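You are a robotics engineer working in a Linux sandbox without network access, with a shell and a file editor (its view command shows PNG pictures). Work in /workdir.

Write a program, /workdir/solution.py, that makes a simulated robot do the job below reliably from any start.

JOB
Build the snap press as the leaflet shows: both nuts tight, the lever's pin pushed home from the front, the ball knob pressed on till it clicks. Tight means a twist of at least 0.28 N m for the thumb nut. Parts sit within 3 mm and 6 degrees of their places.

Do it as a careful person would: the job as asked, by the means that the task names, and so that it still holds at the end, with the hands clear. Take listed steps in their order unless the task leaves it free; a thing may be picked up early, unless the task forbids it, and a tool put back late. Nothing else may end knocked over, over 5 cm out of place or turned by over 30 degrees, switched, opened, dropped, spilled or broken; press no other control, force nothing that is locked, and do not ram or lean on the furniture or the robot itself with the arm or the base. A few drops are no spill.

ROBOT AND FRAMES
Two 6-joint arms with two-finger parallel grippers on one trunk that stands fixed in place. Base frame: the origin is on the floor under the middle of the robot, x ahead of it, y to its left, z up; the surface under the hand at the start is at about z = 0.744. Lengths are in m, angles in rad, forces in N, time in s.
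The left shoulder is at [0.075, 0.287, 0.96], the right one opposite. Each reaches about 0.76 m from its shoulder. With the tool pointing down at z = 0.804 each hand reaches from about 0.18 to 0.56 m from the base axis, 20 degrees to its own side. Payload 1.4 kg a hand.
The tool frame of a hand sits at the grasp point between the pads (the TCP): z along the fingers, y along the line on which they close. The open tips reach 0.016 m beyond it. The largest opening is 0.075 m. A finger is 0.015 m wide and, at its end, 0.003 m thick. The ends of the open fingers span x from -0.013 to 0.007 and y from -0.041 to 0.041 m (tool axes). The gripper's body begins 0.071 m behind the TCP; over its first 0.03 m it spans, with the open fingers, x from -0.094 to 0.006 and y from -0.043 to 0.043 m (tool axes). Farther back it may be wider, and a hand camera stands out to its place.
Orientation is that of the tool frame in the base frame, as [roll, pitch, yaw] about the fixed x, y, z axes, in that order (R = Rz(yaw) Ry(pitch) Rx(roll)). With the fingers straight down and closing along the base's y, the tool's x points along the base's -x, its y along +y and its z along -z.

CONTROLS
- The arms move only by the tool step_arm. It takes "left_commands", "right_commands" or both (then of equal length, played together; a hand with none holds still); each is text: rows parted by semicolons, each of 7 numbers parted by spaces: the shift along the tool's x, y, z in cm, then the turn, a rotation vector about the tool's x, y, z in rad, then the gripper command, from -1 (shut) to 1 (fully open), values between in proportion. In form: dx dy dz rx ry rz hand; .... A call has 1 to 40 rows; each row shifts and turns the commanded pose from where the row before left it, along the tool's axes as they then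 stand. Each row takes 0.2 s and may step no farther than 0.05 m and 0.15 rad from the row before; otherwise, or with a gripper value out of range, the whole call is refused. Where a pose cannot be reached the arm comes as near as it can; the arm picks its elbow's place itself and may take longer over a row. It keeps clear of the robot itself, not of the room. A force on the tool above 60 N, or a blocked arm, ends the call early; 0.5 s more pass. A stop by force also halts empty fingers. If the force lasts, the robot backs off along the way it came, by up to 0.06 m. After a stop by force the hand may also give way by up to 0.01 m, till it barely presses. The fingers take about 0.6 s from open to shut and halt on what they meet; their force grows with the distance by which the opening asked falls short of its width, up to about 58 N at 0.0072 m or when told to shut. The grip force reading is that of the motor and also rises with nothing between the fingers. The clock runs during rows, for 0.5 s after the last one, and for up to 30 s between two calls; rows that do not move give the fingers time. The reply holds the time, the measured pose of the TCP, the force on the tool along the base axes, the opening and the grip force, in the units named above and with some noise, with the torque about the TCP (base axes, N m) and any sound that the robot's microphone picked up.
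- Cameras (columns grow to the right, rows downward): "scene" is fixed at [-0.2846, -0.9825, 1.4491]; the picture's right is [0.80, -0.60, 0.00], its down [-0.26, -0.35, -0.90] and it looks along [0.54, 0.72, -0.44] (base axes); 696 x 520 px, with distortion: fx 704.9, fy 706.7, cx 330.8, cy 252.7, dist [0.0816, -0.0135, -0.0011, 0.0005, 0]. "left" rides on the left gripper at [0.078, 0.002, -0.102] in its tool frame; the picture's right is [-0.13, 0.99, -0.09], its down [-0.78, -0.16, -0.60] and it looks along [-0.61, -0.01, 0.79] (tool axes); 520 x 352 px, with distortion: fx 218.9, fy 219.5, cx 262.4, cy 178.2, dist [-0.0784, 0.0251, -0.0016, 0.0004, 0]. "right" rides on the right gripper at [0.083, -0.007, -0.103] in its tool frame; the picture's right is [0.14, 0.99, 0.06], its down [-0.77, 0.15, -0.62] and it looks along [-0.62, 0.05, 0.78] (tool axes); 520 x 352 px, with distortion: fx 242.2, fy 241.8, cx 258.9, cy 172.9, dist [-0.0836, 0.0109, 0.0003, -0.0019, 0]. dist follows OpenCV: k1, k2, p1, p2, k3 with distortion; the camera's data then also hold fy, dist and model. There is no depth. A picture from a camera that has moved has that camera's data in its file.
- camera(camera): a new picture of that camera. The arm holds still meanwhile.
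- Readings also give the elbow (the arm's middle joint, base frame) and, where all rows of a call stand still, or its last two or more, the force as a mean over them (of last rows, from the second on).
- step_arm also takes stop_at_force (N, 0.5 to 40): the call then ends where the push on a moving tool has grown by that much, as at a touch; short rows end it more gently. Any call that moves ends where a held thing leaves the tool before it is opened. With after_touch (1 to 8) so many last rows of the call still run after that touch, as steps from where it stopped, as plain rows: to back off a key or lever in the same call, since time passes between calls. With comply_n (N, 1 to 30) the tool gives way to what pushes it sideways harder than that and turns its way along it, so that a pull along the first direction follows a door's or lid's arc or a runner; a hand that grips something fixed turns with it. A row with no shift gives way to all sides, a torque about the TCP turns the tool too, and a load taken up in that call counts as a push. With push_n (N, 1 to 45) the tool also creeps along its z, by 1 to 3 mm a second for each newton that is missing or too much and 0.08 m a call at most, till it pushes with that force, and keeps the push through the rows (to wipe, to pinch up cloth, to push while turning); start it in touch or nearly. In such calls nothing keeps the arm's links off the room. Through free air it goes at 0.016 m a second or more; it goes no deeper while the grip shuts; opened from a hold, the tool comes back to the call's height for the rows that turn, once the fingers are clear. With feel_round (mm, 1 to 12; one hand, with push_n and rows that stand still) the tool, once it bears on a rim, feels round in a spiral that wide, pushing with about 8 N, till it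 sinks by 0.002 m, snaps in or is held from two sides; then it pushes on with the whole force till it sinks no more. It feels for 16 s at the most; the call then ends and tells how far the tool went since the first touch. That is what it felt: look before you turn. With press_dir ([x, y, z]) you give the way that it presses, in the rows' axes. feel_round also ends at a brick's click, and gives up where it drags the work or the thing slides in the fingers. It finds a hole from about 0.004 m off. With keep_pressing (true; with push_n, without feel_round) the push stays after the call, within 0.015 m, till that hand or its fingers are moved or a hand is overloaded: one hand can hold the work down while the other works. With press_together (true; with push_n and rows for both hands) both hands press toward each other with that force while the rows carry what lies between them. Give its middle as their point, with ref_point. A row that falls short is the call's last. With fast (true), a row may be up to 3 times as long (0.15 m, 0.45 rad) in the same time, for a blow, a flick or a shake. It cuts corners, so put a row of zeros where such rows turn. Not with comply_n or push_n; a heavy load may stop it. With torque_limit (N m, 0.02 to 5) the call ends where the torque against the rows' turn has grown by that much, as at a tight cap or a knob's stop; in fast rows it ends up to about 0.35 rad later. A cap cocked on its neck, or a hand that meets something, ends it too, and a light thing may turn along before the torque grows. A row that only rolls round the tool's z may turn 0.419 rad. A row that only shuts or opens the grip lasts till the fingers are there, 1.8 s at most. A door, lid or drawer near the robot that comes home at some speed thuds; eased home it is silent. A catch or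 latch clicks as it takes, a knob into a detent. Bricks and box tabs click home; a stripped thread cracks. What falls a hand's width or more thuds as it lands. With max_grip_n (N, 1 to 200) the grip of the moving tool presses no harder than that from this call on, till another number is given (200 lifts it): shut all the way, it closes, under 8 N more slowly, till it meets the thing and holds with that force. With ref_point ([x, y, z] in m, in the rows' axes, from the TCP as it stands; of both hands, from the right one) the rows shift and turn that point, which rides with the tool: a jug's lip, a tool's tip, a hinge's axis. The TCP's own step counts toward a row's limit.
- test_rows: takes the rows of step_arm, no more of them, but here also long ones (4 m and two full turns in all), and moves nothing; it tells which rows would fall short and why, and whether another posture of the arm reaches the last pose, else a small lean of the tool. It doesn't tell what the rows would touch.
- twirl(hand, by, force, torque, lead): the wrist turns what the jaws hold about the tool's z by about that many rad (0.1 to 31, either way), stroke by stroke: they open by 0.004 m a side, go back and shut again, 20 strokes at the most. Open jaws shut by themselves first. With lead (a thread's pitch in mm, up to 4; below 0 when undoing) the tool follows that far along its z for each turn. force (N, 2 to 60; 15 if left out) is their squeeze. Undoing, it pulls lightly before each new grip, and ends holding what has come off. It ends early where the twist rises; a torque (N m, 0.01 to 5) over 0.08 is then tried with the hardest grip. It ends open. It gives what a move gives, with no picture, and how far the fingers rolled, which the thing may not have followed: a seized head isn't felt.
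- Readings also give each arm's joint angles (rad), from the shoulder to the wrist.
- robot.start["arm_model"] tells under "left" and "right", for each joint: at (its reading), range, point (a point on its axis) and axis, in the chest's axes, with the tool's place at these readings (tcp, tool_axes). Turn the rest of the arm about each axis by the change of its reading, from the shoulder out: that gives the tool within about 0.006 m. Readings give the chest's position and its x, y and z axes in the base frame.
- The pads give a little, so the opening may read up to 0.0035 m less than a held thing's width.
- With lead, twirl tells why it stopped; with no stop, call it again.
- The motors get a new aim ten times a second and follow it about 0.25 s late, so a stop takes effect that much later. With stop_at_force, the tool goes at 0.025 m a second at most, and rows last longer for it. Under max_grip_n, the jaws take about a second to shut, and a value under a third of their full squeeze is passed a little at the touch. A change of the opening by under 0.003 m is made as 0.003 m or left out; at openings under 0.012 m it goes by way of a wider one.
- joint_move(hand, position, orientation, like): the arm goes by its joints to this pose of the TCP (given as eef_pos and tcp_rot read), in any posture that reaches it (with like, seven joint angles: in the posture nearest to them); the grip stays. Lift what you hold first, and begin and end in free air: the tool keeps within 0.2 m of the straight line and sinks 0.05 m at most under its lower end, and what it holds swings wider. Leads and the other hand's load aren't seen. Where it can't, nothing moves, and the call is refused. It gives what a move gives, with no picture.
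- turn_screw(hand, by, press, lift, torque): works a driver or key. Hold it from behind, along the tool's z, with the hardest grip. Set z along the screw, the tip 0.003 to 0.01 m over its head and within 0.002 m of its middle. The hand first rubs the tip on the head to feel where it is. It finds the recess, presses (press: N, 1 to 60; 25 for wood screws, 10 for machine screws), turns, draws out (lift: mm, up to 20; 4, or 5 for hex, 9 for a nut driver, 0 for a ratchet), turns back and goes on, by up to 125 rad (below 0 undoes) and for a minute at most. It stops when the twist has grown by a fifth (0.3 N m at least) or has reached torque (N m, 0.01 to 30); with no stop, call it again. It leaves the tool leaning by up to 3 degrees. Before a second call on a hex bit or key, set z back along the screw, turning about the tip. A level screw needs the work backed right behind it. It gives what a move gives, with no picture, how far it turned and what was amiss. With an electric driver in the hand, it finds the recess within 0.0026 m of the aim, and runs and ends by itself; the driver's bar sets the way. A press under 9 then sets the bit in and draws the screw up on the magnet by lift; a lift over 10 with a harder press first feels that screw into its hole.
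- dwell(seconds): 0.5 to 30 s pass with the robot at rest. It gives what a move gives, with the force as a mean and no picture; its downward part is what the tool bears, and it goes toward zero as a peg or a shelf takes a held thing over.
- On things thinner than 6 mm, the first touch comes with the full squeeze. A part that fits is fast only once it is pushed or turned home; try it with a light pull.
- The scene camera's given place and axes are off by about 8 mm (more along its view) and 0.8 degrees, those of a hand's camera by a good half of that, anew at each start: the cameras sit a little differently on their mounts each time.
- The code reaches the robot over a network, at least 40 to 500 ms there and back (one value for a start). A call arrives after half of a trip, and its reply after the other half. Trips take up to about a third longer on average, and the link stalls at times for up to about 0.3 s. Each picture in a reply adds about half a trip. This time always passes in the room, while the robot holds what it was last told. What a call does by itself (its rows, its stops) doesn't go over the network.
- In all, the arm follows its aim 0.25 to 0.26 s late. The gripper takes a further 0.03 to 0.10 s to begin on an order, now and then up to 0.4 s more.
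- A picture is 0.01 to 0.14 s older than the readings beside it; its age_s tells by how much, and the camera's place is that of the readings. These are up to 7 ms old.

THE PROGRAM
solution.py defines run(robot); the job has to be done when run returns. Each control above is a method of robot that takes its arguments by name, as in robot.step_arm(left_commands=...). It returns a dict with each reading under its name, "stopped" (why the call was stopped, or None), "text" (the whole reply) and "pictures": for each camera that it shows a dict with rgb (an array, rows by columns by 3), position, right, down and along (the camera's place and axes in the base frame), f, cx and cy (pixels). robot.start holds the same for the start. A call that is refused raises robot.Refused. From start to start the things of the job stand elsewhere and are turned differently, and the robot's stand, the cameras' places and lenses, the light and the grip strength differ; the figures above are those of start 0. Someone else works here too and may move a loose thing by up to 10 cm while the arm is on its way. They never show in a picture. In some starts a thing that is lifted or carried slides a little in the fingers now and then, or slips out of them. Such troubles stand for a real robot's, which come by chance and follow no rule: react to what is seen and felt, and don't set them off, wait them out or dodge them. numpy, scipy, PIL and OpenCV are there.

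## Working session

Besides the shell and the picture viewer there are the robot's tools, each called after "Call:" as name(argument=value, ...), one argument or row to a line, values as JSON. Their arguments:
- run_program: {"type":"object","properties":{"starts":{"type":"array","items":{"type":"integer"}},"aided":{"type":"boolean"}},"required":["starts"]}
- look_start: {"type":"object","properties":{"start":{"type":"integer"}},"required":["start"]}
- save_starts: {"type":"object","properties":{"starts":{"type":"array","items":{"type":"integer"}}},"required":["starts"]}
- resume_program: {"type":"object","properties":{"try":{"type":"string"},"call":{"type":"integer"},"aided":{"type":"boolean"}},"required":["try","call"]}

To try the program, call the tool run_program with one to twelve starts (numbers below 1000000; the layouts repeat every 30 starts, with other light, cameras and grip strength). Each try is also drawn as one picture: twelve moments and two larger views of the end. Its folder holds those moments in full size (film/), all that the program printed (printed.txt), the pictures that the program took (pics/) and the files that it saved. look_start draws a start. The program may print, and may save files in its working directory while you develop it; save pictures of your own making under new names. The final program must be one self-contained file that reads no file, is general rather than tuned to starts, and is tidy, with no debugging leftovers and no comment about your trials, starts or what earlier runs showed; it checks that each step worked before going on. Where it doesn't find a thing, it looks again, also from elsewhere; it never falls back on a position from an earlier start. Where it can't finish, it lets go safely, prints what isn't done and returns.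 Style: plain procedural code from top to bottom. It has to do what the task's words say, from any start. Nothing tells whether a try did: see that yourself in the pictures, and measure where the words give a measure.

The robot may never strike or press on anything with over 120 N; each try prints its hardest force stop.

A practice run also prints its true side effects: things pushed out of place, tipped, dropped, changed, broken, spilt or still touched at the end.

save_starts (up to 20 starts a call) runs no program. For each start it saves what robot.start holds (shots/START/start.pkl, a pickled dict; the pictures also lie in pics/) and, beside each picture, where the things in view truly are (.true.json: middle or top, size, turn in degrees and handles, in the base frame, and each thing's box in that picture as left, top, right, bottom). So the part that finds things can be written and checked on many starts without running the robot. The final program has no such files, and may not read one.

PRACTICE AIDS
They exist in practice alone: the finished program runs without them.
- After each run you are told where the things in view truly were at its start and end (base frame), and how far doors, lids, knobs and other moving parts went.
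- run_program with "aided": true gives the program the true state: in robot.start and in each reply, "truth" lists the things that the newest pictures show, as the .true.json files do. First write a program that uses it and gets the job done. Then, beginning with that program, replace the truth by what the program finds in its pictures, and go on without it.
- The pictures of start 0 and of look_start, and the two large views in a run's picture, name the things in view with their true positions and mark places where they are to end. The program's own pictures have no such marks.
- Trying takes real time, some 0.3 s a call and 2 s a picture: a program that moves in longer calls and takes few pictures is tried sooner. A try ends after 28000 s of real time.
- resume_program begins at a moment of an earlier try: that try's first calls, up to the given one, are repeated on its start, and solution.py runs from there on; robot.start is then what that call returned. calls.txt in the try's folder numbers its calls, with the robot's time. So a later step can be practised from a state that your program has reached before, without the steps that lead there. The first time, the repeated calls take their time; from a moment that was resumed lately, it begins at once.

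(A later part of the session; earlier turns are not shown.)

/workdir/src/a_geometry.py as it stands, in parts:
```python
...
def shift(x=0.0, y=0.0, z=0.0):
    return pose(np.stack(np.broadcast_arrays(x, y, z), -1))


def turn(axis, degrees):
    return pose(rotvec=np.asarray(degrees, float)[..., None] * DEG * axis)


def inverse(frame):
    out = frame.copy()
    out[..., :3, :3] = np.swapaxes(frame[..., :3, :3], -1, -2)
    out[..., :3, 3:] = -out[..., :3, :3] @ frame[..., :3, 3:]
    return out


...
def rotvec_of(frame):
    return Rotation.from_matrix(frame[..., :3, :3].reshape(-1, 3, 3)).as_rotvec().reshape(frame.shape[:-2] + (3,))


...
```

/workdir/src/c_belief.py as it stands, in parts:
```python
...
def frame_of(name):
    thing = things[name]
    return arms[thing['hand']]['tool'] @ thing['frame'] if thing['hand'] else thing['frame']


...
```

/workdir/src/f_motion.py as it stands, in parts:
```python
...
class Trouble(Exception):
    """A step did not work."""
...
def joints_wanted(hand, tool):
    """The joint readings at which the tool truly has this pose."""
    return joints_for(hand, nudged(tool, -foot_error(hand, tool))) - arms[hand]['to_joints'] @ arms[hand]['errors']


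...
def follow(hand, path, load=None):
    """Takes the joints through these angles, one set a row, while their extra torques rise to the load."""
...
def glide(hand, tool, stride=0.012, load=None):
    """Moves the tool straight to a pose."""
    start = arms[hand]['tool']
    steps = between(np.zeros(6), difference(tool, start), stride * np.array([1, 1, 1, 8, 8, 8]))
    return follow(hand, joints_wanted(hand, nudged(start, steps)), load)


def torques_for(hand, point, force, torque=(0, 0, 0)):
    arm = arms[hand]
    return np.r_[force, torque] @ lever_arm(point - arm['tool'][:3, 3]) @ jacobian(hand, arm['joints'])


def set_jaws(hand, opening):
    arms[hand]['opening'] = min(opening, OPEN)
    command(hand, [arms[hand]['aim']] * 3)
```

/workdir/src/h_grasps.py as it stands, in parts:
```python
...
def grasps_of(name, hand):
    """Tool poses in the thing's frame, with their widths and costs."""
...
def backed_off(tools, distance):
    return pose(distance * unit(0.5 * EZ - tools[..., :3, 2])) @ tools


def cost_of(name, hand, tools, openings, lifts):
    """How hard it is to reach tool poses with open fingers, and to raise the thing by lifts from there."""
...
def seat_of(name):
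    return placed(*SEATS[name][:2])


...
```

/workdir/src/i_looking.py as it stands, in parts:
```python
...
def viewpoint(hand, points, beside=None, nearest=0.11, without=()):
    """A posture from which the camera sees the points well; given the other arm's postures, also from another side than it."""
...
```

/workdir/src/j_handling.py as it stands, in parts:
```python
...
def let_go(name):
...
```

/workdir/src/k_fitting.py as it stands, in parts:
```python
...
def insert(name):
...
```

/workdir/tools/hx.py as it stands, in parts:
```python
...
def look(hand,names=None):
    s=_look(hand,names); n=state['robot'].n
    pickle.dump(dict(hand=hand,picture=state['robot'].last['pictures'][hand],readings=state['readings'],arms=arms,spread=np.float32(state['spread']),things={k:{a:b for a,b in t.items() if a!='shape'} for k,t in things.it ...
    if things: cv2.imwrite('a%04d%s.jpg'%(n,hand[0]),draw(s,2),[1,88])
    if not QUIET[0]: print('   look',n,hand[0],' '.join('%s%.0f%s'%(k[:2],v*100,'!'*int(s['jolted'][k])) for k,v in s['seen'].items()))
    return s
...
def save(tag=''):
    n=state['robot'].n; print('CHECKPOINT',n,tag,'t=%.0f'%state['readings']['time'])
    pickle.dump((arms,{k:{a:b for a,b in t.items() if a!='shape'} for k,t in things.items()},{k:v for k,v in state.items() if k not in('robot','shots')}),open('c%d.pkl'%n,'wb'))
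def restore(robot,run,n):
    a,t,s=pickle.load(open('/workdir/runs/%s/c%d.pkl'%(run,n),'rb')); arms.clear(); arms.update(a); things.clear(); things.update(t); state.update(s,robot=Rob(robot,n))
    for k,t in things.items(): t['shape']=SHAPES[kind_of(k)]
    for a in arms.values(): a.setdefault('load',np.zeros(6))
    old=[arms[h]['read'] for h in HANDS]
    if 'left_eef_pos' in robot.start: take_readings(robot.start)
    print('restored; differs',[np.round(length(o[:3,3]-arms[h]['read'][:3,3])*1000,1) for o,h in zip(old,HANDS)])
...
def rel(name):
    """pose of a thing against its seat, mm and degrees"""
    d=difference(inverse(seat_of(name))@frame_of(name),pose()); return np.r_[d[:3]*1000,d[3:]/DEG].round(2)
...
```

```bash
cd /workdir; sed -n '/nut held/,$p' runs/027_start26/log.txt | sed -E 's/ +/ /g' | cut -c1-110
cat > src/l_nuts.py <<'E'
# ---------------------------------------------------------------- the nuts

TIGHT = 0.28
STROKE = turn(EZ, -np.arange(0, 600, 7.5))


def widest_stroke(name):
    """The hand that can turn a nut farthest at one go, and its tool poses for that in the seat's frame."""
    strokes = []
    for hand in HANDS:
        grasps, widths, _ = grasps_of(name, hand)
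        for grasp, width in zip(grasps, widths):
            tools = STROKE @ grasp
            costs = cost_of(name, hand, seat_of(name) @ tools, np.full(len(tools), width + 3 * JAW_PLAY), 0.012 * EZ)
            for run in np.split(np.arange(len(tools)), np.flatnonzero(costs > 1.2)):
                if len(run) > 3:
                    strokes.append((len(run) * (2 - costs[run[1:]].mean()), hand, tools[run[1:]]))
    if not strokes:
        raise Trouble('neither hand can turn the ' + name)
    return max(strokes, key=lambda stroke: stroke[0])[1:]


E
cat > solution.py <<'E'
import sys; sys.path.insert(0,'/workdir/tools')
from hx import *
def run(robot):
    restore(robot,'027_start26',396); name='nut 2'; R=state['robot']
    def tr(h):
        look(h,['base']); t=max([t for t in R.last['truth'] if t['name']=='thumb nut'],key=lambda t:t['centre'][2]); return t['yaw'],t['foot_top_z']
    let_go(name); hand,tools=widest_stroke(name); arm=arms[hand]; other=OTHER[hand]; say(hand,len(tools),tools[0][:3,2],rel(name))
    seat=lambda h: seat_of(name)@shift(z=h)
    go(other,viewpoint(other,frame_of(name)[None,:3,3],joints_wanted(hand,seat(0)@tools[::3]),.2,[name]))
    h=.0105; w=.0265; arm['opening']=w+.015
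    go(hand,joints_wanted(hand,backed_off(seat(h)@tools[0],.03))); look(hand); glide(hand,seat(h)@tools[0],.006)
    for k in range(20):
        save('stroke %d'%k)
        glide(hand,seat(h)@tools[0]); set_jaws(hand,w-.002); a=(arm['width'],arm['squeeze'])
        for part in np.array_split(tools[1:],2):
            follow(hand,joints_wanted(hand,seat(h)@part),np.zeros(6)); say(k,a,arm['torque'],arm['force'],(rotvec_of(arm['tool']@inverse(seat(h)@part[-1]))/DEG).round(1),tr(other),R.last['time'])
        if arm['torque'][2]>.2: break
        set_jaws(hand,w+.015); h=tr(other)[1][0]-.856
        follow(hand,joints_wanted(hand,seat(h)@tools[::-1]))
    save('snug'); set_jaws(hand,0)
    for T in (.2,.3,.4,.5,.6,.8,1,1.2,1.5):
        glide(hand,arm['tool'],load=torques_for(hand,seat(0)[:3,3],np.zeros(3),-T*EZ)); say(T,arm['torque'],(rotvec_of(arm['tool']@inverse(seat(h)@part[-1]))/DEG).round(1),tr(other),R.last.get('heard'))
E
```

```text
CHECKPOINT 370 nut held t=508
 [-0.2 -1. 18.3] [0. 0. 0.] [-0. -2.2 19.5] [ 4.4 0. -0.1] [-2.1 0.7 -0.5]
 [-0. -3. 16.3] None [ 2.1 -4.9 18.9] [ 4.4 -0.5 -0.2] [-1. 0.2 0.5]
 look 373 l ra50 he51 nu65
 look 374 r he69 nu63
 [-0. -3. 14.3] None [ 0.5 -3.6 15.8] [4.6 0.1 0. ] [ 0.7 -0.4 -0.4]
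 [-0. -3. 9.3] [ 0. 0. -2.5] [-1.3 -2.7 10.3] [ 5.2 0.3 -0. ] [ 0. -0.2 3.8]
 [ 0.7 -2. 9.3] [ 0. 0.45 -2.5 ] [-1.5 -2.1 11.2] [ 5.2 0.2 -0.1] [ 0.3 -0.5 3.5]
 [ 1.4 -1. 9.3] [ 0. 0.9 -2.5] [-1.2 -2.3 11.4] [ 4.8 0.2 -0.1] [-1.7 0.3 3.1]
 [ 2. -0. 9.3] [ 0. 1.35 -2.5 ] [-0.2 -2.2 11.1] [ 4.7 0.2 -0.2] [-1.6 -0.5 1.5]
 [2.1 1. 9.3] [ 0. 1.8 -2.5] [-0.1 0.2 9.2] [ 5. 0.3 -0.1] [-0.5 -2.5 3.4]
 [2.2 2. 9.3] [ 0. 2.25 -2.5 ] [ 1.1 -0.4 9.1] [ 4.8 0. -0.1] [ 0.5 -3.4 2.9]
 [1.7 3. 9.3] [ 0. 2.7 -2.5] [ 0.8 -0.4 9.2] [ 4.5 -0.1 -0.1] [ 2.9 -4.7 2.8]
 [1.3 4. 9.3] [ 0. 3.15 -2.5 ] [0.5 0.2 9. ] [ 4.6 -0.1 -0.1] [ 1.6 -5.5 2.9]
 [1. 5. 9.3] [ 0. 3.6 -2.5] [0.4 0.3 9. ] [ 4.4 -0.2 -0.3] [ 1. -6.3 1.6]
 [0.4 0.3 1.3] [0. 0. 0.] [-0. -0.9 9.2] [ 0.5 -1. -0.2] [ 2.1 -2.8 3.7]
 [0.4 0.3 1.3] [-0.295 0.27 -1.5 ] [-0.2 -0.8 8.1] [ 0.1 -0.6 -1.5] [-3.1 -0.6 5.1]
 [0.4 0.3 1.3] [ 0.07 -0.797 -3. ] [-0.8 -2.2 8.7] [-0.8 -1.8 1.5] [4.4 0.8 8. ]
 look 388 r 
CHECKPOINT 388 nut on t=525
 look 390 r 
 look 392 r 
 look 394 r 
 look 396 r 
CHECKPOINT 396 turned t=532
```

Call:
resume_program(
  try="027_start26",
  call=396,
  aided=true,
)

```text
start 26: the program crashed; ended at 550 s after 12 calls; force stops 0; side effects: press nut0 is still touched; picture: runs/028_start26/film.png
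truly, at the start (base frame, m): die table middle [0.613, 0.577, 0.754], turned -44.0 degrees; edge fence middle [0.676, -0.167, 0.76], turned 6.0 degrees; lower die middle [0.511, -0.029, 0.78], turned -156.0 degrees; return spring middle [0.425, -0.033, 0.793], turned -79.0 degrees; return spring middle [0.445, -0.136, 0.793], turned -79.0 degrees; guide bar middle [0.313, 0.458, 0.771], turned 71.0 degrees; ram middle [0.525, -0.137, 0.798], turned 148.0 degrees; press head middle [0.353, 0.29, 0.775], turned -178.0 degrees; press lever middle [0.433, 0.457, 0.774], turned 98.0 degrees; pivot pin middle [0.518, -0.083, 0.775], turned -31.0 degrees; thumb nut middle [0.435, -0.084, 0.776], turned -85.0 degrees; thumb nut middle [0.455, -0.188, 0.776], turned 155.0 degrees; ball knob middle [0.354, -0.091, 0.762], turned -107.0 degrees; cone spring middle [0.467, -0.382, 0.781], turned -65.0 degrees; tension disc middle [0.442, -0.328, 0.775], turned -65.0 degrees; peg board middle [0.483, -0.342, 0.763], turned -65.0 degrees
truly, at the end (base frame, m): die table middle [0.458, 0.157, 0.771], turned -86.0 degrees; edge fence middle [0.495, 0.159, 0.777], turned 94.0 degrees; lower die middle [0.458, 0.157, 0.776], turned -121.0 degrees; return spring middle [0.455, 0.223, 0.788], turned 129.0 degrees; return spring middle [0.462, 0.091, 0.788], turned 93.0 degrees; guide bar middle [0.458, 0.157, 0.817], turned -87.0 degrees; ram middle [0.458, 0.157, 0.84], turned 172.0 degrees; press head middle [0.458, 0.157, 0.873], turned -87.0 degrees; pivot pin middle [0.517, -0.083, 0.775], turned -32.0 degrees; thumb nut middle [0.462, 0.091, 0.872], turned 126.0 degrees; thumb nut middle [0.455, -0.188, 0.776], turned 155.0 degrees; ball knob middle [0.354, -0.091,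 0.762], turned -107.0 degrees; peg board middle [0.44, -0.11, 0.761], turned -79.0 degrees; pin rack middle [0.517, -0.083, 0.764], turned -83.0 degrees; leaflet middle [0.669, 0.181, 0.874], turned -86.0 degrees; felt washer middle [0.499, -0.302, 0.775], turned -65.0 degrees
left 15 [ 0. -0. -1.] [ -0.64  -1.01   8.71   0.89  -0.51 -40.64]
Traceback (most recent call last):
  File "solution.py", line 16, in run
    follow(hand,joints_wanted(hand,seat(h)@part),np.zeros(6)); say(k,a,arm['torque'],arm['force'],(rotvec_of(arm['tool']@inverse(seat(h)@part[-1]))/DEG).round(1),tr(other),R.last['time'])
                                                                                                                                                                            ~~~~~~^^^^^^^^
KeyError: 'time'
```

```bash
cd /workdir; wc -l src/*.py; ls; ls tools; cat solution.py
```

```text
  160 src/a_geometry.py
  126 src/b_shapes.py
  181 src/c_belief.py
  211 src/d_vision.py
  132 src/e_search.py
   82 src/f_motion.py
  118 src/g_clear.py
  154 src/h_grasps.py
  150 src/i_looking.py
  109 src/j_handling.py
  128 src/k_fitting.py
   22 src/l_nuts.py
 1573 total
pics
runs
shots
solution.py
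src
start0
survey
tools
view
__pycache__
boxpose.py
bp2.py
cal.py
crop.py
d1.py
dev.py
driver.py
ed.py
f1.py
f2.py
f3.py
hx.py
i1.py
i2.py
kin.py
lib.py
m1.py
mm.py
mont.py
p1.py
par.sh
shape.py
show.py
sum.py
sv.py
t1.py
t2.py
t3.py
t3b.py
t4.py
t5.py
t6.py
tab.py
top.py
vis0.py
zoom.py
import sys; sys.path.insert(0,'/workdir/tools')
from hx import *
def run(robot):
    restore(robot,'027_start26',396); name='nut 2'; R=state['robot']
    def tr(h):
        look(h,['base']); t=max([t for t in R.last['truth'] if t['name']=='thumb nut'],key=lambda t:t['centre'][2]); return t['yaw'],t['foot_top_z']
    let_go(name); hand,tools=widest_stroke(name); arm=arms[hand]; other=OTHER[hand]; say(hand,len(tools),tools[0][:3,2],rel(name))
    seat=lambda h: seat_of(name)@shift(z=h)
    go(other,viewpoint(other,frame_of(name)[None,:3,3],joints_wanted(hand,seat(0)@tools[::3]),.2,[name]))
    h=.0105; w=.0265; arm['opening']=w+.015
    go(hand,joints_wanted(hand,backed_off(seat(h)@tools[0],.03))); look(hand); glide(hand,seat(h)@tools[0],.006)
    for k in range(20):
        save('stroke %d'%k)
        glide(hand,seat(h)@tools[0]); set_jaws(hand,w-.002); a=(arm['width'],arm['squeeze'])
        for part in np.array_split(tools[1:],2):
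            follow(hand,joints_wanted(hand,seat(h)@part),np.zeros(6)); say(k,a,arm['torque'],arm['force'],(rotvec_of(arm['tool']@inverse(seat(h)@part[-1]))/DEG).round(1),tr(other),R.last['time'])
        if arm['torque'][2]>.2: break
        set_jaws(hand,w+.015); h=tr(other)[1][0]-.856
        follow(hand,joints_wanted(hand,seat(h)@tools[::-1]))
    save('snug'); set_jaws(hand,0)
    for T in (.2,.3,.4,.5,.6,.8,1,1.2,1.5):
        glide(hand,arm['tool'],load=torques_for(hand,seat(0)[:3,3],np.zeros(3),-T*EZ)); say(T,arm['torque'],(rotvec_of(arm['tool']@inverse(seat(h)@part[-1]))/DEG).round(1),tr(other),R.last.get('heard'))
```

```bash
cd /workdir; cat src/a_geometry.py src/b_shapes.py src/c_belief.py
```

```text
"""Builds the snap press with two arms, guided by the hand cameras.

The parts are modelled by their edges. A Kalman filter fits these edges to every picture and so
keeps track of the parts and of the errors of the arms' readings. Grasps and paths are searched
against the same models. Poses are 4 x 4 matrices; shapes are given in mm, all else is in m.
"""
import itertools

import cv2
import numpy as np
from scipy.spatial import ConvexHull
from scipy.spatial.distance import cdist
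from scipy.spatial.transform import Rotation

HANDS = ('left', 'right')
OTHER = {'left': 'right', 'right': 'left'}
DEG = np.pi / 180
MM = 0.001
EX, EY, EZ = np.eye(3)

# ---------------------------------------------------------------- poses


def pose(position=(0, 0, 0), rotvec=(0, 0, 0)):
    position, rotvec = np.broadcast_arrays(np.asarray(position, float), np.asarray(rotvec, float))
    out = np.zeros(position.shape[:-1] + (4, 4))
    out[..., :3, :3] = Rotation.from_rotvec(np.array(rotvec).reshape(-1, 3)).as_matrix().reshape(out[..., :3, :3].shape)
    out[..., :3, 3] = position
    out[..., 3, 3] = 1
    return out


def shift(x=0.0, y=0.0, z=0.0):
    return pose(np.stack(np.broadcast_arrays(x, y, z), -1))


def turn(axis, degrees):
    return pose(rotvec=np.asarray(degrees, float)[..., None] * DEG * axis)


def inverse(frame):
    out = frame.copy()
    out[..., :3, :3] = np.swapaxes(frame[..., :3, :3], -1, -2)
    out[..., :3, 3:] = -out[..., :3, :3] @ frame[..., :3, 3:]
    return out


def apply(frame, points):
    return points @ np.swapaxes(frame[..., :3, :3], -1, -2) + frame[..., None, :3, 3]


def rotvec_of(frame):
    return Rotation.from_matrix(frame[..., :3, :3].reshape(-1, 3, 3)).as_rotvec().reshape(frame.shape[:-2] + (3,))


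def nudged(frame, step):
    """Shifts a frame by step[:3] and turns it about its own origin by step[3:], in the outer axes."""
    out = pose(rotvec=step[..., 3:6]) @ frame
    out[..., :3, 3] = frame[..., :3, 3] + step[..., :3]
    return out


def difference(frame, start):
    """The step that nudges start into frame."""
    return np.concatenate([frame[..., :3, 3] - start[..., :3, 3], rotvec_of(frame @ inverse(start))], -1)


def length(vectors):
    return np.sqrt((vectors * vectors).sum(-1))


def unit(vectors):
    return vectors / (length(vectors)[..., None] + 1e-12)


def grid(*values):
    return [a.ravel() for a in np.meshgrid(*values, indexing='ij')]


def best_apart(merit, marks, count):
    """The best entries whose marks lie at least 1 apart."""
    merit, chosen = merit.copy(), []
    while len(chosen) < count and merit.max() > -1:
        chosen.append(merit.argmax())
        merit[length(marks - marks[chosen[-1]]) < 1] = -1
    return chosen


def pointing(yaw=0.0, pitch=0.0, roll=0.0):
    """A tool that points down, then leans by pitch towards the heading yaw (degrees)."""
    return turn(EZ, yaw) @ turn(EY, 180 - np.asarray(pitch)) @ turn(EZ, roll)


# ---------------------------------------------------------------- the arms

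FOOT = {'left': np.array([0.06, 0.3, 0.96]), 'right': np.array([0.06, -0.3, 0.96])}
LINKS = np.array([[0, 0, 0], [0.02, 0, 0], [0, 0, 0.264], [0.245, 0, 0.06], [0.0739, 0, 0], [0, 0, 0]])
AXES = np.array([EZ, EY, EY, EY, EZ, EX])
FLANGE = shift(0.1664, 0, -0.044) @ turn(EY, 90)
LOWEST = np.array([-2.5, -1.535, -1.535, -1.535, -1.535, -2.059])
HIGHEST = np.array([2.5, 2.059, 1.483, 1.535, 1.535, 2.059])
STRETCHED = -np.arctan2(0.245, 0.06)
STIFFNESS = np.array([80, 80, 80, 10, 10, 10])
FRICTION = np.array([0.0055, 0.011, 0.008, 0.004, 0.004, 0.006])
OPEN = 0.075


def joint_frames(hand, joints):
    """The frames of the six joints and of the tool."""
    steps = pose(LINKS, joints[..., None] * AXES)
    frames = [pose(FOOT[hand]) @ steps[..., 0, :, :]]
    for k in range(1, 6):
        frames.append(frames[-1] @ steps[..., k, :, :])
    return frames + [frames[-1] @ FLANGE]


def tool_at(hand, joints):
    return joint_frames(hand, joints)[6]


def joints_for(hand, tool):
    """The joint angles that reach a tool pose; out of reach, the elbow comes out stretched."""
    wrist = tool @ inverse(FLANGE)
    place = wrist[..., :3, 3] - FOOT[hand]
    q1 = np.arctan2(place[..., 1], place[..., 0])
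    rest = turn(EZ, -q1 / DEG) @ wrist
    pitch = np.arctan2(-rest[..., 2, 0], rest[..., 0, 0])
    q5 = np.arcsin(np.clip(rest[..., 1, 0], -1, 1))
    q6 = np.arctan2(-rest[..., 1, 2], rest[..., 1, 1])
    out = length(place[..., :2]) - LINKS[1, 0] - LINKS[4, 0] * np.cos(pitch)
    up = place[..., 2] + LINKS[4, 0] * np.sin(pitch)
    upper, fore = length(LINKS[2:4])
    bend = np.arccos(np.clip((out ** 2 + up ** 2 - upper ** 2 - fore ** 2) / (2 * upper * fore), -1, 1))
    q2 = np.arctan2(out, up) - np.arctan2(fore * np.sin(bend), upper + fore * np.cos(bend))
    q3 = bend + STRETCHED
    return np.stack([q1, q2, q3, pitch - q2 - q3, q5, q6], -1)


def room_to_move(joints):
    """The angle left before a joint meets its stop or the elbow is all but stretched."""
    stops = np.minimum(joints - LOWEST, HIGHEST - joints).min(-1)
    return np.minimum(stops, (joints[..., 2] - STRETCHED - 0.3) / 2)


def jacobian(hand, joints):
    frames = np.array(joint_frames(hand, joints))
    axes = np.einsum('kij,kj->ki', frames[:6, :3, :3], AXES)
    return np.hstack([np.cross(axes, frames[6, :3, 3] - frames[:6, :3, 3]), axes]).T


def weight_torques(hand, joints):
    frames = np.array(joint_frames(hand, joints))
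    at = frames[:, :3, 3]
    masses = ((1, 1.2, (at[1] + at[2]) / 2), (2, 0.85, (at[2] + at[3]) / 2), (3, 0.45, at[4]), (5, 1.0, (at[5] + at[6]) / 2))
    moments = np.zeros((6, 3))
    for link, mass, centre in masses:
        moments[:link + 1] += np.cross(centre - at[:link + 1], -9.81 * mass * EZ)
    return np.einsum('kij,kj,ki->k', frames[:6, :3, :3], AXES, moments)


# ---------------------------------------------------------------- shapes
# A piece is (solids, edges). A solid is (planes, centre, projector, radius): the inside of its
# planes and of a ball or cylinder. An edge row holds a point, the tangent, the normals of the two
# faces, and the radius by which the outline of something round stands off from that point.


def edge_rows(points, tangents, first=(0, 0, 0), second=(0, 0, 0), radius=0.0):
    columns = np.broadcast_arrays(points, tangents, first, second)
    return np.hstack([*columns, np.full((len(columns[0]), 1), radius)])


def line(a, b, first=(0, 0, 0), second=(0, 0, 0), radius=0.0):
    a, b = np.array([a, b], float)
    count = int(np.clip(length(b - a) / 1.5, 1, 40))
    return edge_rows(a + np.outer((np.arange(count) + 0.5) / count, b - a), unit(b - a), first, second, radius)


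def spokes(radius, axis):
    angles = np.linspace(0, 360, int(12 + 2.5 * radius), endpoint=False)
    return apply(turn(axis, angles), np.roll(axis, 1)[None])[:, 0]


def prism(corners):
    corners = np.array(list(corners), float)
    planes = np.unique(ConvexHull(corners).equations.round(6) + 0.0, axis=0)
    touches = np.abs(corners @ planes[:, :3].T + planes[:, 3]) < 0.01
    edges = []
    for i, j in itertools.combinations(range(len(planes)), 2):
        ends = corners[touches[:, i] & touches[:, j]]
        if len(ends) == 2:
            edges.append(line(*ends, planes[i, :3], planes[j, :3]))
    centre = corners.mean(0)
    return [(planes, centre, np.eye(3), length(corners - centre).max())], edges


def box(xs, ys, zs):
    return prism(itertools.product(xs, ys, zs))


def rod(radius, span, at=(0, 0, 0), axis=EZ):
    ends, out = at + np.outer(span, axis), spokes(radius, axis)
    planes = np.array([[*-axis, ends[0] @ axis], [*axis, -ends[1] @ axis]])
    edges = [edge_rows(end + radius * out, np.cross(axis, out), cap[:3], out) for end, cap in zip(ends, planes)]
    edges += [line(*ends, radius=side * radius) for side in (-1, 1)]
    return [(planes, ends.mean(0), np.eye(3) - np.outer(axis, axis), radius)], edges


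def bore(radius, span, at=(0, 0, 0), axis=EZ):
    out = spokes(radius, axis)
    return [], [edge_rows(at + level * axis + radius * out, np.cross(axis, out), side * axis, side * axis)
                for level, side in zip(span, (-1, 1))]


def window(half, span):
    corners = half * np.array([(1, 1), (-1, 1), (-1, -1), (1, -1)])
    return [], [line((*corners[k - 1], level), (*corners[k], level), side * EZ, side * EZ)
                for k in range(4) for level, side in zip(span, (-1, 1))]


def ball(radius, height):
    tangents = Rotation.random(48, 0).apply(EX)
    return [(np.array([[0, 0, -1, 0]]), height * EZ, np.eye(3), radius)], [edge_rows(height * EZ, tangents, radius=radius)]


def distance_to(solids, points):
    """A lower bound of the distance; negative inside."""
    return np.min([np.maximum((points @ planes[:, :3].T + planes[:, 3]).max(-1), length((points - centre) @ projector) - radius)
                   for planes, centre, projector, radius in solids], 0)


def shape(colour, *pieces, painted=1):
    """The first solids have the colour. Short edges, which tell the most, tend to come first."""
    solids = [solid for piece in pieces for solid in piece[0]]
    lines = [rows for piece in pieces for rows in piece[1]]
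    edges = np.vstack(lines)[np.argsort(np.hstack([RANDOM.exponential(len(rows) ** 0.7, len(rows)) for rows in lines]))]
    filled = sum(distance_to(solids, edges[:, :3] + a * edges[:, 6:9] + b * edges[:, 9:12]) < -0.05
                 for a, b in ((0.3, 0.3), (0.3, -0.3), (-0.3, 0.3)))
    edges = edges[(filled % 2 == 0) | (edges[:, 12] != 0)]
    girth = np.abs(edges[:, 12:]) * np.sqrt(np.maximum(1 - edges[:, 3:6] ** 2, 0))
    low, high = (edges[:, :3] - girth).min(0), (edges[:, :3] + girth).max(0)
    inside = low + (high - low) * (np.outer(np.arange(2000), [0.8192, 0.6710, 0.5497]) % 1)
    inside = inside[distance_to(solids[:painted], inside) < -1]
    rim = np.c_[edges[:, :3], np.abs(edges[:, 12])]
    rim = rim[best_apart(length(rim - rim.mean(0)) + rim[:, 3], rim / (4 + length(high - low) / 15), 60)]
    return dict(colour=colour, solids=solids, edges=edges, low=low, high=high, rim=rim, inside=inside[:25], middle=inside.mean(0))


RANDOM = np.random.default_rng(0)
POSTS = [(0, 70, 0), (0, -70, 0)]
PIVOT = (0, -24, 47)
LEAFLET = shape('paper', prism((x + dx, y, z) for x, z in ((0, 9), (148, 269)) for dx in (0, 3) for y in (-214, 214)),
                (box((3, 196), (-214, 214), (0, 6))[0], []))
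SHAPES = {
    'base': shape('green', box((-47.5, 51), (-99.7, 99.7), (0, 17)), box((-12, 12), (-122, 122), (0, 7)),
                  box((-14, 14), (-14, 14), (17, 31)), bore(6.1, (17, 31)),
                  *[rod(7, (17, 102), at) for at in POSTS], *[rod(3.7, (102, 127), at) for at in POSTS],
                  rod(2.6, (17, 35), (39, 28, 0)), rod(2.6, (17, 35), (39, -28, 0))),
    'die table': shape('white', *[(box(xs, ys, (0, 14))[0], []) for side in (-1, 1) for xs, ys in (
                           ((-26, 26), (14.5 * side, 42 * side)), ((14.5 * side, 26 * side), (-42, 42)))],
                       ([], box((-26, 26), (-42, 42), (0, 14))[1]), window(14.5, (0, 14)), painted=4),
    'lower die': shape('dark', rod(11, (0, 11)), rod(5.75, (-13, 0)), bore(8, (5, 11.3)), bore(4.6, (5, 11.3))),
    'fence': shape('yellow', box((-8, 8), (-42, 42), (0, 27)), bore(3.3, (0, 27), (0, 28, 0)), bore(3.3, (0, 27), (0, -28, 0))),
    'spring': shape('red', rod(10.2, (0, 50)), bore(7.7, (0, 50))),
    'guide bar': shape('white', box((-15, 15), (-88, 88), (0, 12)), bore(6.4, (0, 12)), *[bore(7.5, (0, 12), at) for at in POSTS]),
    'ram': shape('steel', rod(6, (8, 62)), rod(10, (0, 8)), rod(6, (-26, 0))),
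    'head': shape('green', box((-15, 15), (-88, 88), (0, 14)), box((5.5, 12), (-37, -13), (14, 58)),
                  box((-12, -5.5), (-37, -13), (14, 58)), box((-5.5, 5.5), (-37, -13), (14, 37)),
                  bore(6.4, (0, 14)), bore(4.1, (-12, 12), PIVOT, EX), *[bore(4.4, (0, 14), at) for at in POSTS]),
    'nut': shape('dark', rod(13.4, (0, 13)), bore(5.9, (0, 13)), bore(4.3, (0, 13))),
    'lever': shape('dark', box((-5, 5), (-9, 110), (-9, 9)), bore(4.2, (-5, 5), axis=EX),
                   rod(5, (110, 133), axis=EY), rod(8, (133, 138), axis=EY), rod(5, (138, 158), axis=EY), painted=3),
    'pin': shape('yellow', rod(9, (0, 14)), rod(3.8, (-27, 0))),
    'knob': shape('red', ball(16.6, 13.8), bore(9.2, (0,)), bore(5.4, (0,))),
    'rack': shape('wood', box((-28, 28), (-84, 84), (0, 36))),
    'peg board': shape('wood', box((-26, 26), (-108, 108), (0, 13.5))),
    'parts board': shape('wood', box((-114, 114), (-73, 73), (0, 6)), box((-114, 114), (43, 52.5), (6, 17.5)),
                         box((-114, 114), (-52.5, -43), (6, 17.5))),
    'other board': shape('wood', box((-57, 57), (-57, 57), (0, 13.5)), (box((-46, 46), (-46, 46), (13.5, 42))[0], [])),
    'leaflet': LEAFLET,
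}
FINGER_RIM = np.array([(6.5, 0, 16), (6.5, 2.7, 16), (6.5, 5.3, 2), (6.5, 6.9, -8), (6.5, 10.4, -18), (6.5, 15.5, -30)])
FINGER = prism([(6, 0, 16), (-6, 0, 16), (6, 3, 16), (-6, 3, 16), (-50, 0, -45), (-50, 21, -45),
                (10, 0, -62), (10, 27, -62), (-56, 0, -62), (-56, 27, -62)])[0]
PALM = box((-94, 11), (-52, 52), (-190, -59))[0]


# ---------------------------------------------------------------- what is known
# A thing has a frame (in the room, or in the hand that holds it) and a size. An arm has errors:
# 6 joint offsets, 4 sags, 6 for its foot, 7 that change as it moves, and 6 for its camera's mount.

ARM_DOUBT = np.r_[[0.02] * 3, [0.05] * 3, 0.001, 0.001, 0.005, 0.005, [0.006] * 3, [0.015] * 3,
                  0.002, [0.0005] * 3, [0.0025] * 3, [0.0045] * 3, [0.006] * 3]
PLAY = slice(16, 23)
BACKLASH = 0.003
arms = {}
things = {}
state = {}


def begin(robot):
    things.clear()
    state.update(robot=robot, shots=[], spread=np.diag(np.r_[ARM_DOUBT, ARM_DOUBT, np.zeros(7 * 22)] ** 2))
    for k, hand in enumerate(HANDS):
        arms[hand] = dict(errors=np.zeros(len(ARM_DOUBT)), slots=np.arange(len(ARM_DOUBT)) + k * len(ARM_DOUBT),
                          opening=OPEN, bias=np.zeros(6), load=np.zeros(6))
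        arms[hand]['errors'][6:10] = 0.0012, 0.0012, 0.008, 0.008
    take_readings(robot.start)
    for hand, arm in arms.items():
        arm.update(aim=arm['read'], mount=inverse(arm['read']) @ camera_reading(robot.start['pictures'][hand]))


def camera_reading(picture):
    axes = Rotation.from_matrix(np.c_[picture['right'], picture['down'], picture['along']])
    return pose(picture['position'], axes.as_rotvec())


def strain_of(hand, joints):
    """The joint torques with which a pressing arm bears on what it touches."""
    arm = arms[hand]
    if not arm['load'].any():
        return np.zeros(6)
    lead = joints_for(hand, arm['aim']) - arm['bias'] - joints
    return STIFFNESS * (lead - np.clip(lead, -FRICTION / 2, FRICTION / 2))


def take_readings(reply):
    state['readings'] = reply
    for hand, arm in arms.items():
        read = pose(reply[hand + '_eef_pos'], Rotation.from_euler('xyz', reply[hand + '_tcp_rot']).as_rotvec())
        joints = joints_for(hand, read)
        weight = weight_torques(hand, joints) - reply.setdefault(hand + '_strain', strain_of(hand, joints))
        hanging = arm.get('joints', joints) + np.sign(weight) * (np.abs(weight) > 0.1) * 10
        joints = reply.setdefault(hand + '_links', np.clip(hanging, joints - BACKLASH, joints + BACKLASH))
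        moved = np.abs(joints - arm.get('joints', joints))
        arm.update(read=read, joints=joints, width=reply[hand + '_width'], squeeze=reply[hand + '_grip_force'],
                   force=np.array(reply.get(hand + '_mean force', reply[hand + '_ft_force'])),
                   torque=np.array(reply[hand + '_ft_torque']))
        sag = np.diag(weight)[:, 1:5]
        arm['to_joints'] = np.hstack([np.eye(6), sag, np.zeros((6, 6)), np.eye(6, 1), np.zeros((6, 12))])
        arm['to_tool'] = np.hstack([np.zeros((6, 10)), lever_arm(read[:3, 3] - FOOT[hand]), np.eye(6, 13, 1)])
        kept = np.exp(-np.maximum(np.r_[moved[0], [moved.sum() / 40] * 6] - 0.0002, 0) / 0.02)
        slots, spread = arm['slots'][PLAY], state['spread']
        arm['errors'][PLAY] *= kept
        spread[slots] *= kept[:, None]
        spread[:, slots] *= kept
        spread[slots, slots] += (1 - kept ** 2) * ARM_DOUBT[PLAY] ** 2
    correct(np.zeros(len(state['spread'])))


def lever_arm(offset):
    """Carries a small step of a rigid body over to a point that lies at this offset."""
    out = np.eye(6)
    out[:3, 3:] = np.cross(offset, np.eye(3))
    return out


def in_axes_of(frame):
    out = np.eye(7)
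    out[:6, :6] = np.kron(np.eye(2), frame[:3, :3].T)
    return out


def correct(change):
    for hand, arm in arms.items():
        errors = arm['errors'] = arm['errors'] + change[arm['slots']]
        arm['tool'] = nudged(tool_at(hand, arm['joints'] + arm['to_joints'] @ errors), arm['to_tool'] @ errors)
    for thing in things.values():
        step = change[thing['slots']]
        thing['frame'] = nudged(thing['frame'], step)
        thing['size'] *= 1 + step[6]


def fuse(slopes, surprise, noise):
    """The Kalman update by a measurement that differs by surprise from what was expected."""
    cross = slopes @ state['spread']
    gain = np.linalg.solve(cross @ slopes.T + np.diag(np.square(noise) + np.zeros(len(slopes))), cross).T
    spread = state['spread'] - gain @ cross
    state['spread'] = (spread + spread.T) / 2
    correct(gain @ surprise)


def camera_frame(hand):
    arm = arms[hand]
    return arm['tool'] @ nudged(arm['mount'], arm['errors'][-6:])


def frame_of(name):
    thing = things[name]
    return arms[thing['hand']]['tool'] @ thing['frame'] if thing['hand'] else thing['frame']


def tool_slopes(hand, point):
    """How a point that rides with the tool shifts and turns with each unknown."""
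    arm = arms[hand]
    out = np.zeros((7, len(state['spread'])))
    out[:6, arm['slots']] = lever_arm(point - arm['tool'][:3, 3]) @ (jacobian(hand, arm['joints']) @ arm['to_joints'] + arm['to_tool'])
    return out


def camera_slopes(hand, point):
    out = tool_slopes(hand, point)
    out[:6, arms[hand]['slots'][-6:]] = lever_arm(point - camera_frame(hand)[:3, 3]) @ in_axes_of(arms[hand]['tool']).T[:6, :6]
    return out


def slopes_of(name, point=None):
    thing, origin = things[name], frame_of(name)[:3, 3]
    out = np.eye(7, len(state['spread']), thing['slots'][0])
    if thing['hand']:
        out = in_axes_of(arms[thing['hand']]['tool']).T @ out + tool_slopes(thing['hand'], origin)
    if point is not None:
        out[:6] = lever_arm(point - origin) @ out[:6]
    return out


def believe(name, frame, size, slopes, doubt, hand=None):
    """Sets a thing anew: it follows the other unknowns by slopes, and is doubted beyond that."""
    slots = 2 * len(ARM_DOUBT) + 7 * len(things) + np.arange(7)
    thing = things.setdefault(name, dict(slots=slots, shape=SHAPES[kind_of(name)], built=False))
    if hand:
        frame, slopes = inverse(arms[hand]['tool']) @ frame, in_axes_of(arms[hand]['tool']) @ slopes
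    thing.update(frame=frame, size=size, hand=hand, lost=False)
    spread, slots = state['spread'], thing['slots']
    cross = slopes @ spread
    spread[slots], spread[:, slots] = cross, cross.T
    spread[np.ix_(slots, slots)] = cross @ slopes.T
    loosen(name, doubt)


def loosen(name, doubt):
    slots = things[name]['slots']
    state['spread'][slots, slots] += np.square(doubt) + 1e-12


def doubt_of(across, up, tilt, yaw, size=0.0):
    """From mm and degrees."""
    return np.array([across * MM, across * MM, up * MM, tilt * DEG, tilt * DEG, yaw * DEG, size])


def believe_on(name, support, place, doubt):
    """Sets a thing at a place (mm) in the frame of its support."""
    frame = placed(support, place)
    believe(name, frame, things[support]['size'], slopes_of(support, frame[:3, 3]), doubt)


def scaled(place, size):
    out = place.copy()
    out[..., :3, 3] *= size * MM
    return out


def placed(support, place):
    return frame_of(support) @ scaled(place, things[support]['size'])


def kind_of(name):
    return name.rstrip(' 12')


def present():
    return [name for name, thing in things.items() if not thing['lost']]


def table_height():
    return things['base']['frame'][2, 3]
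```

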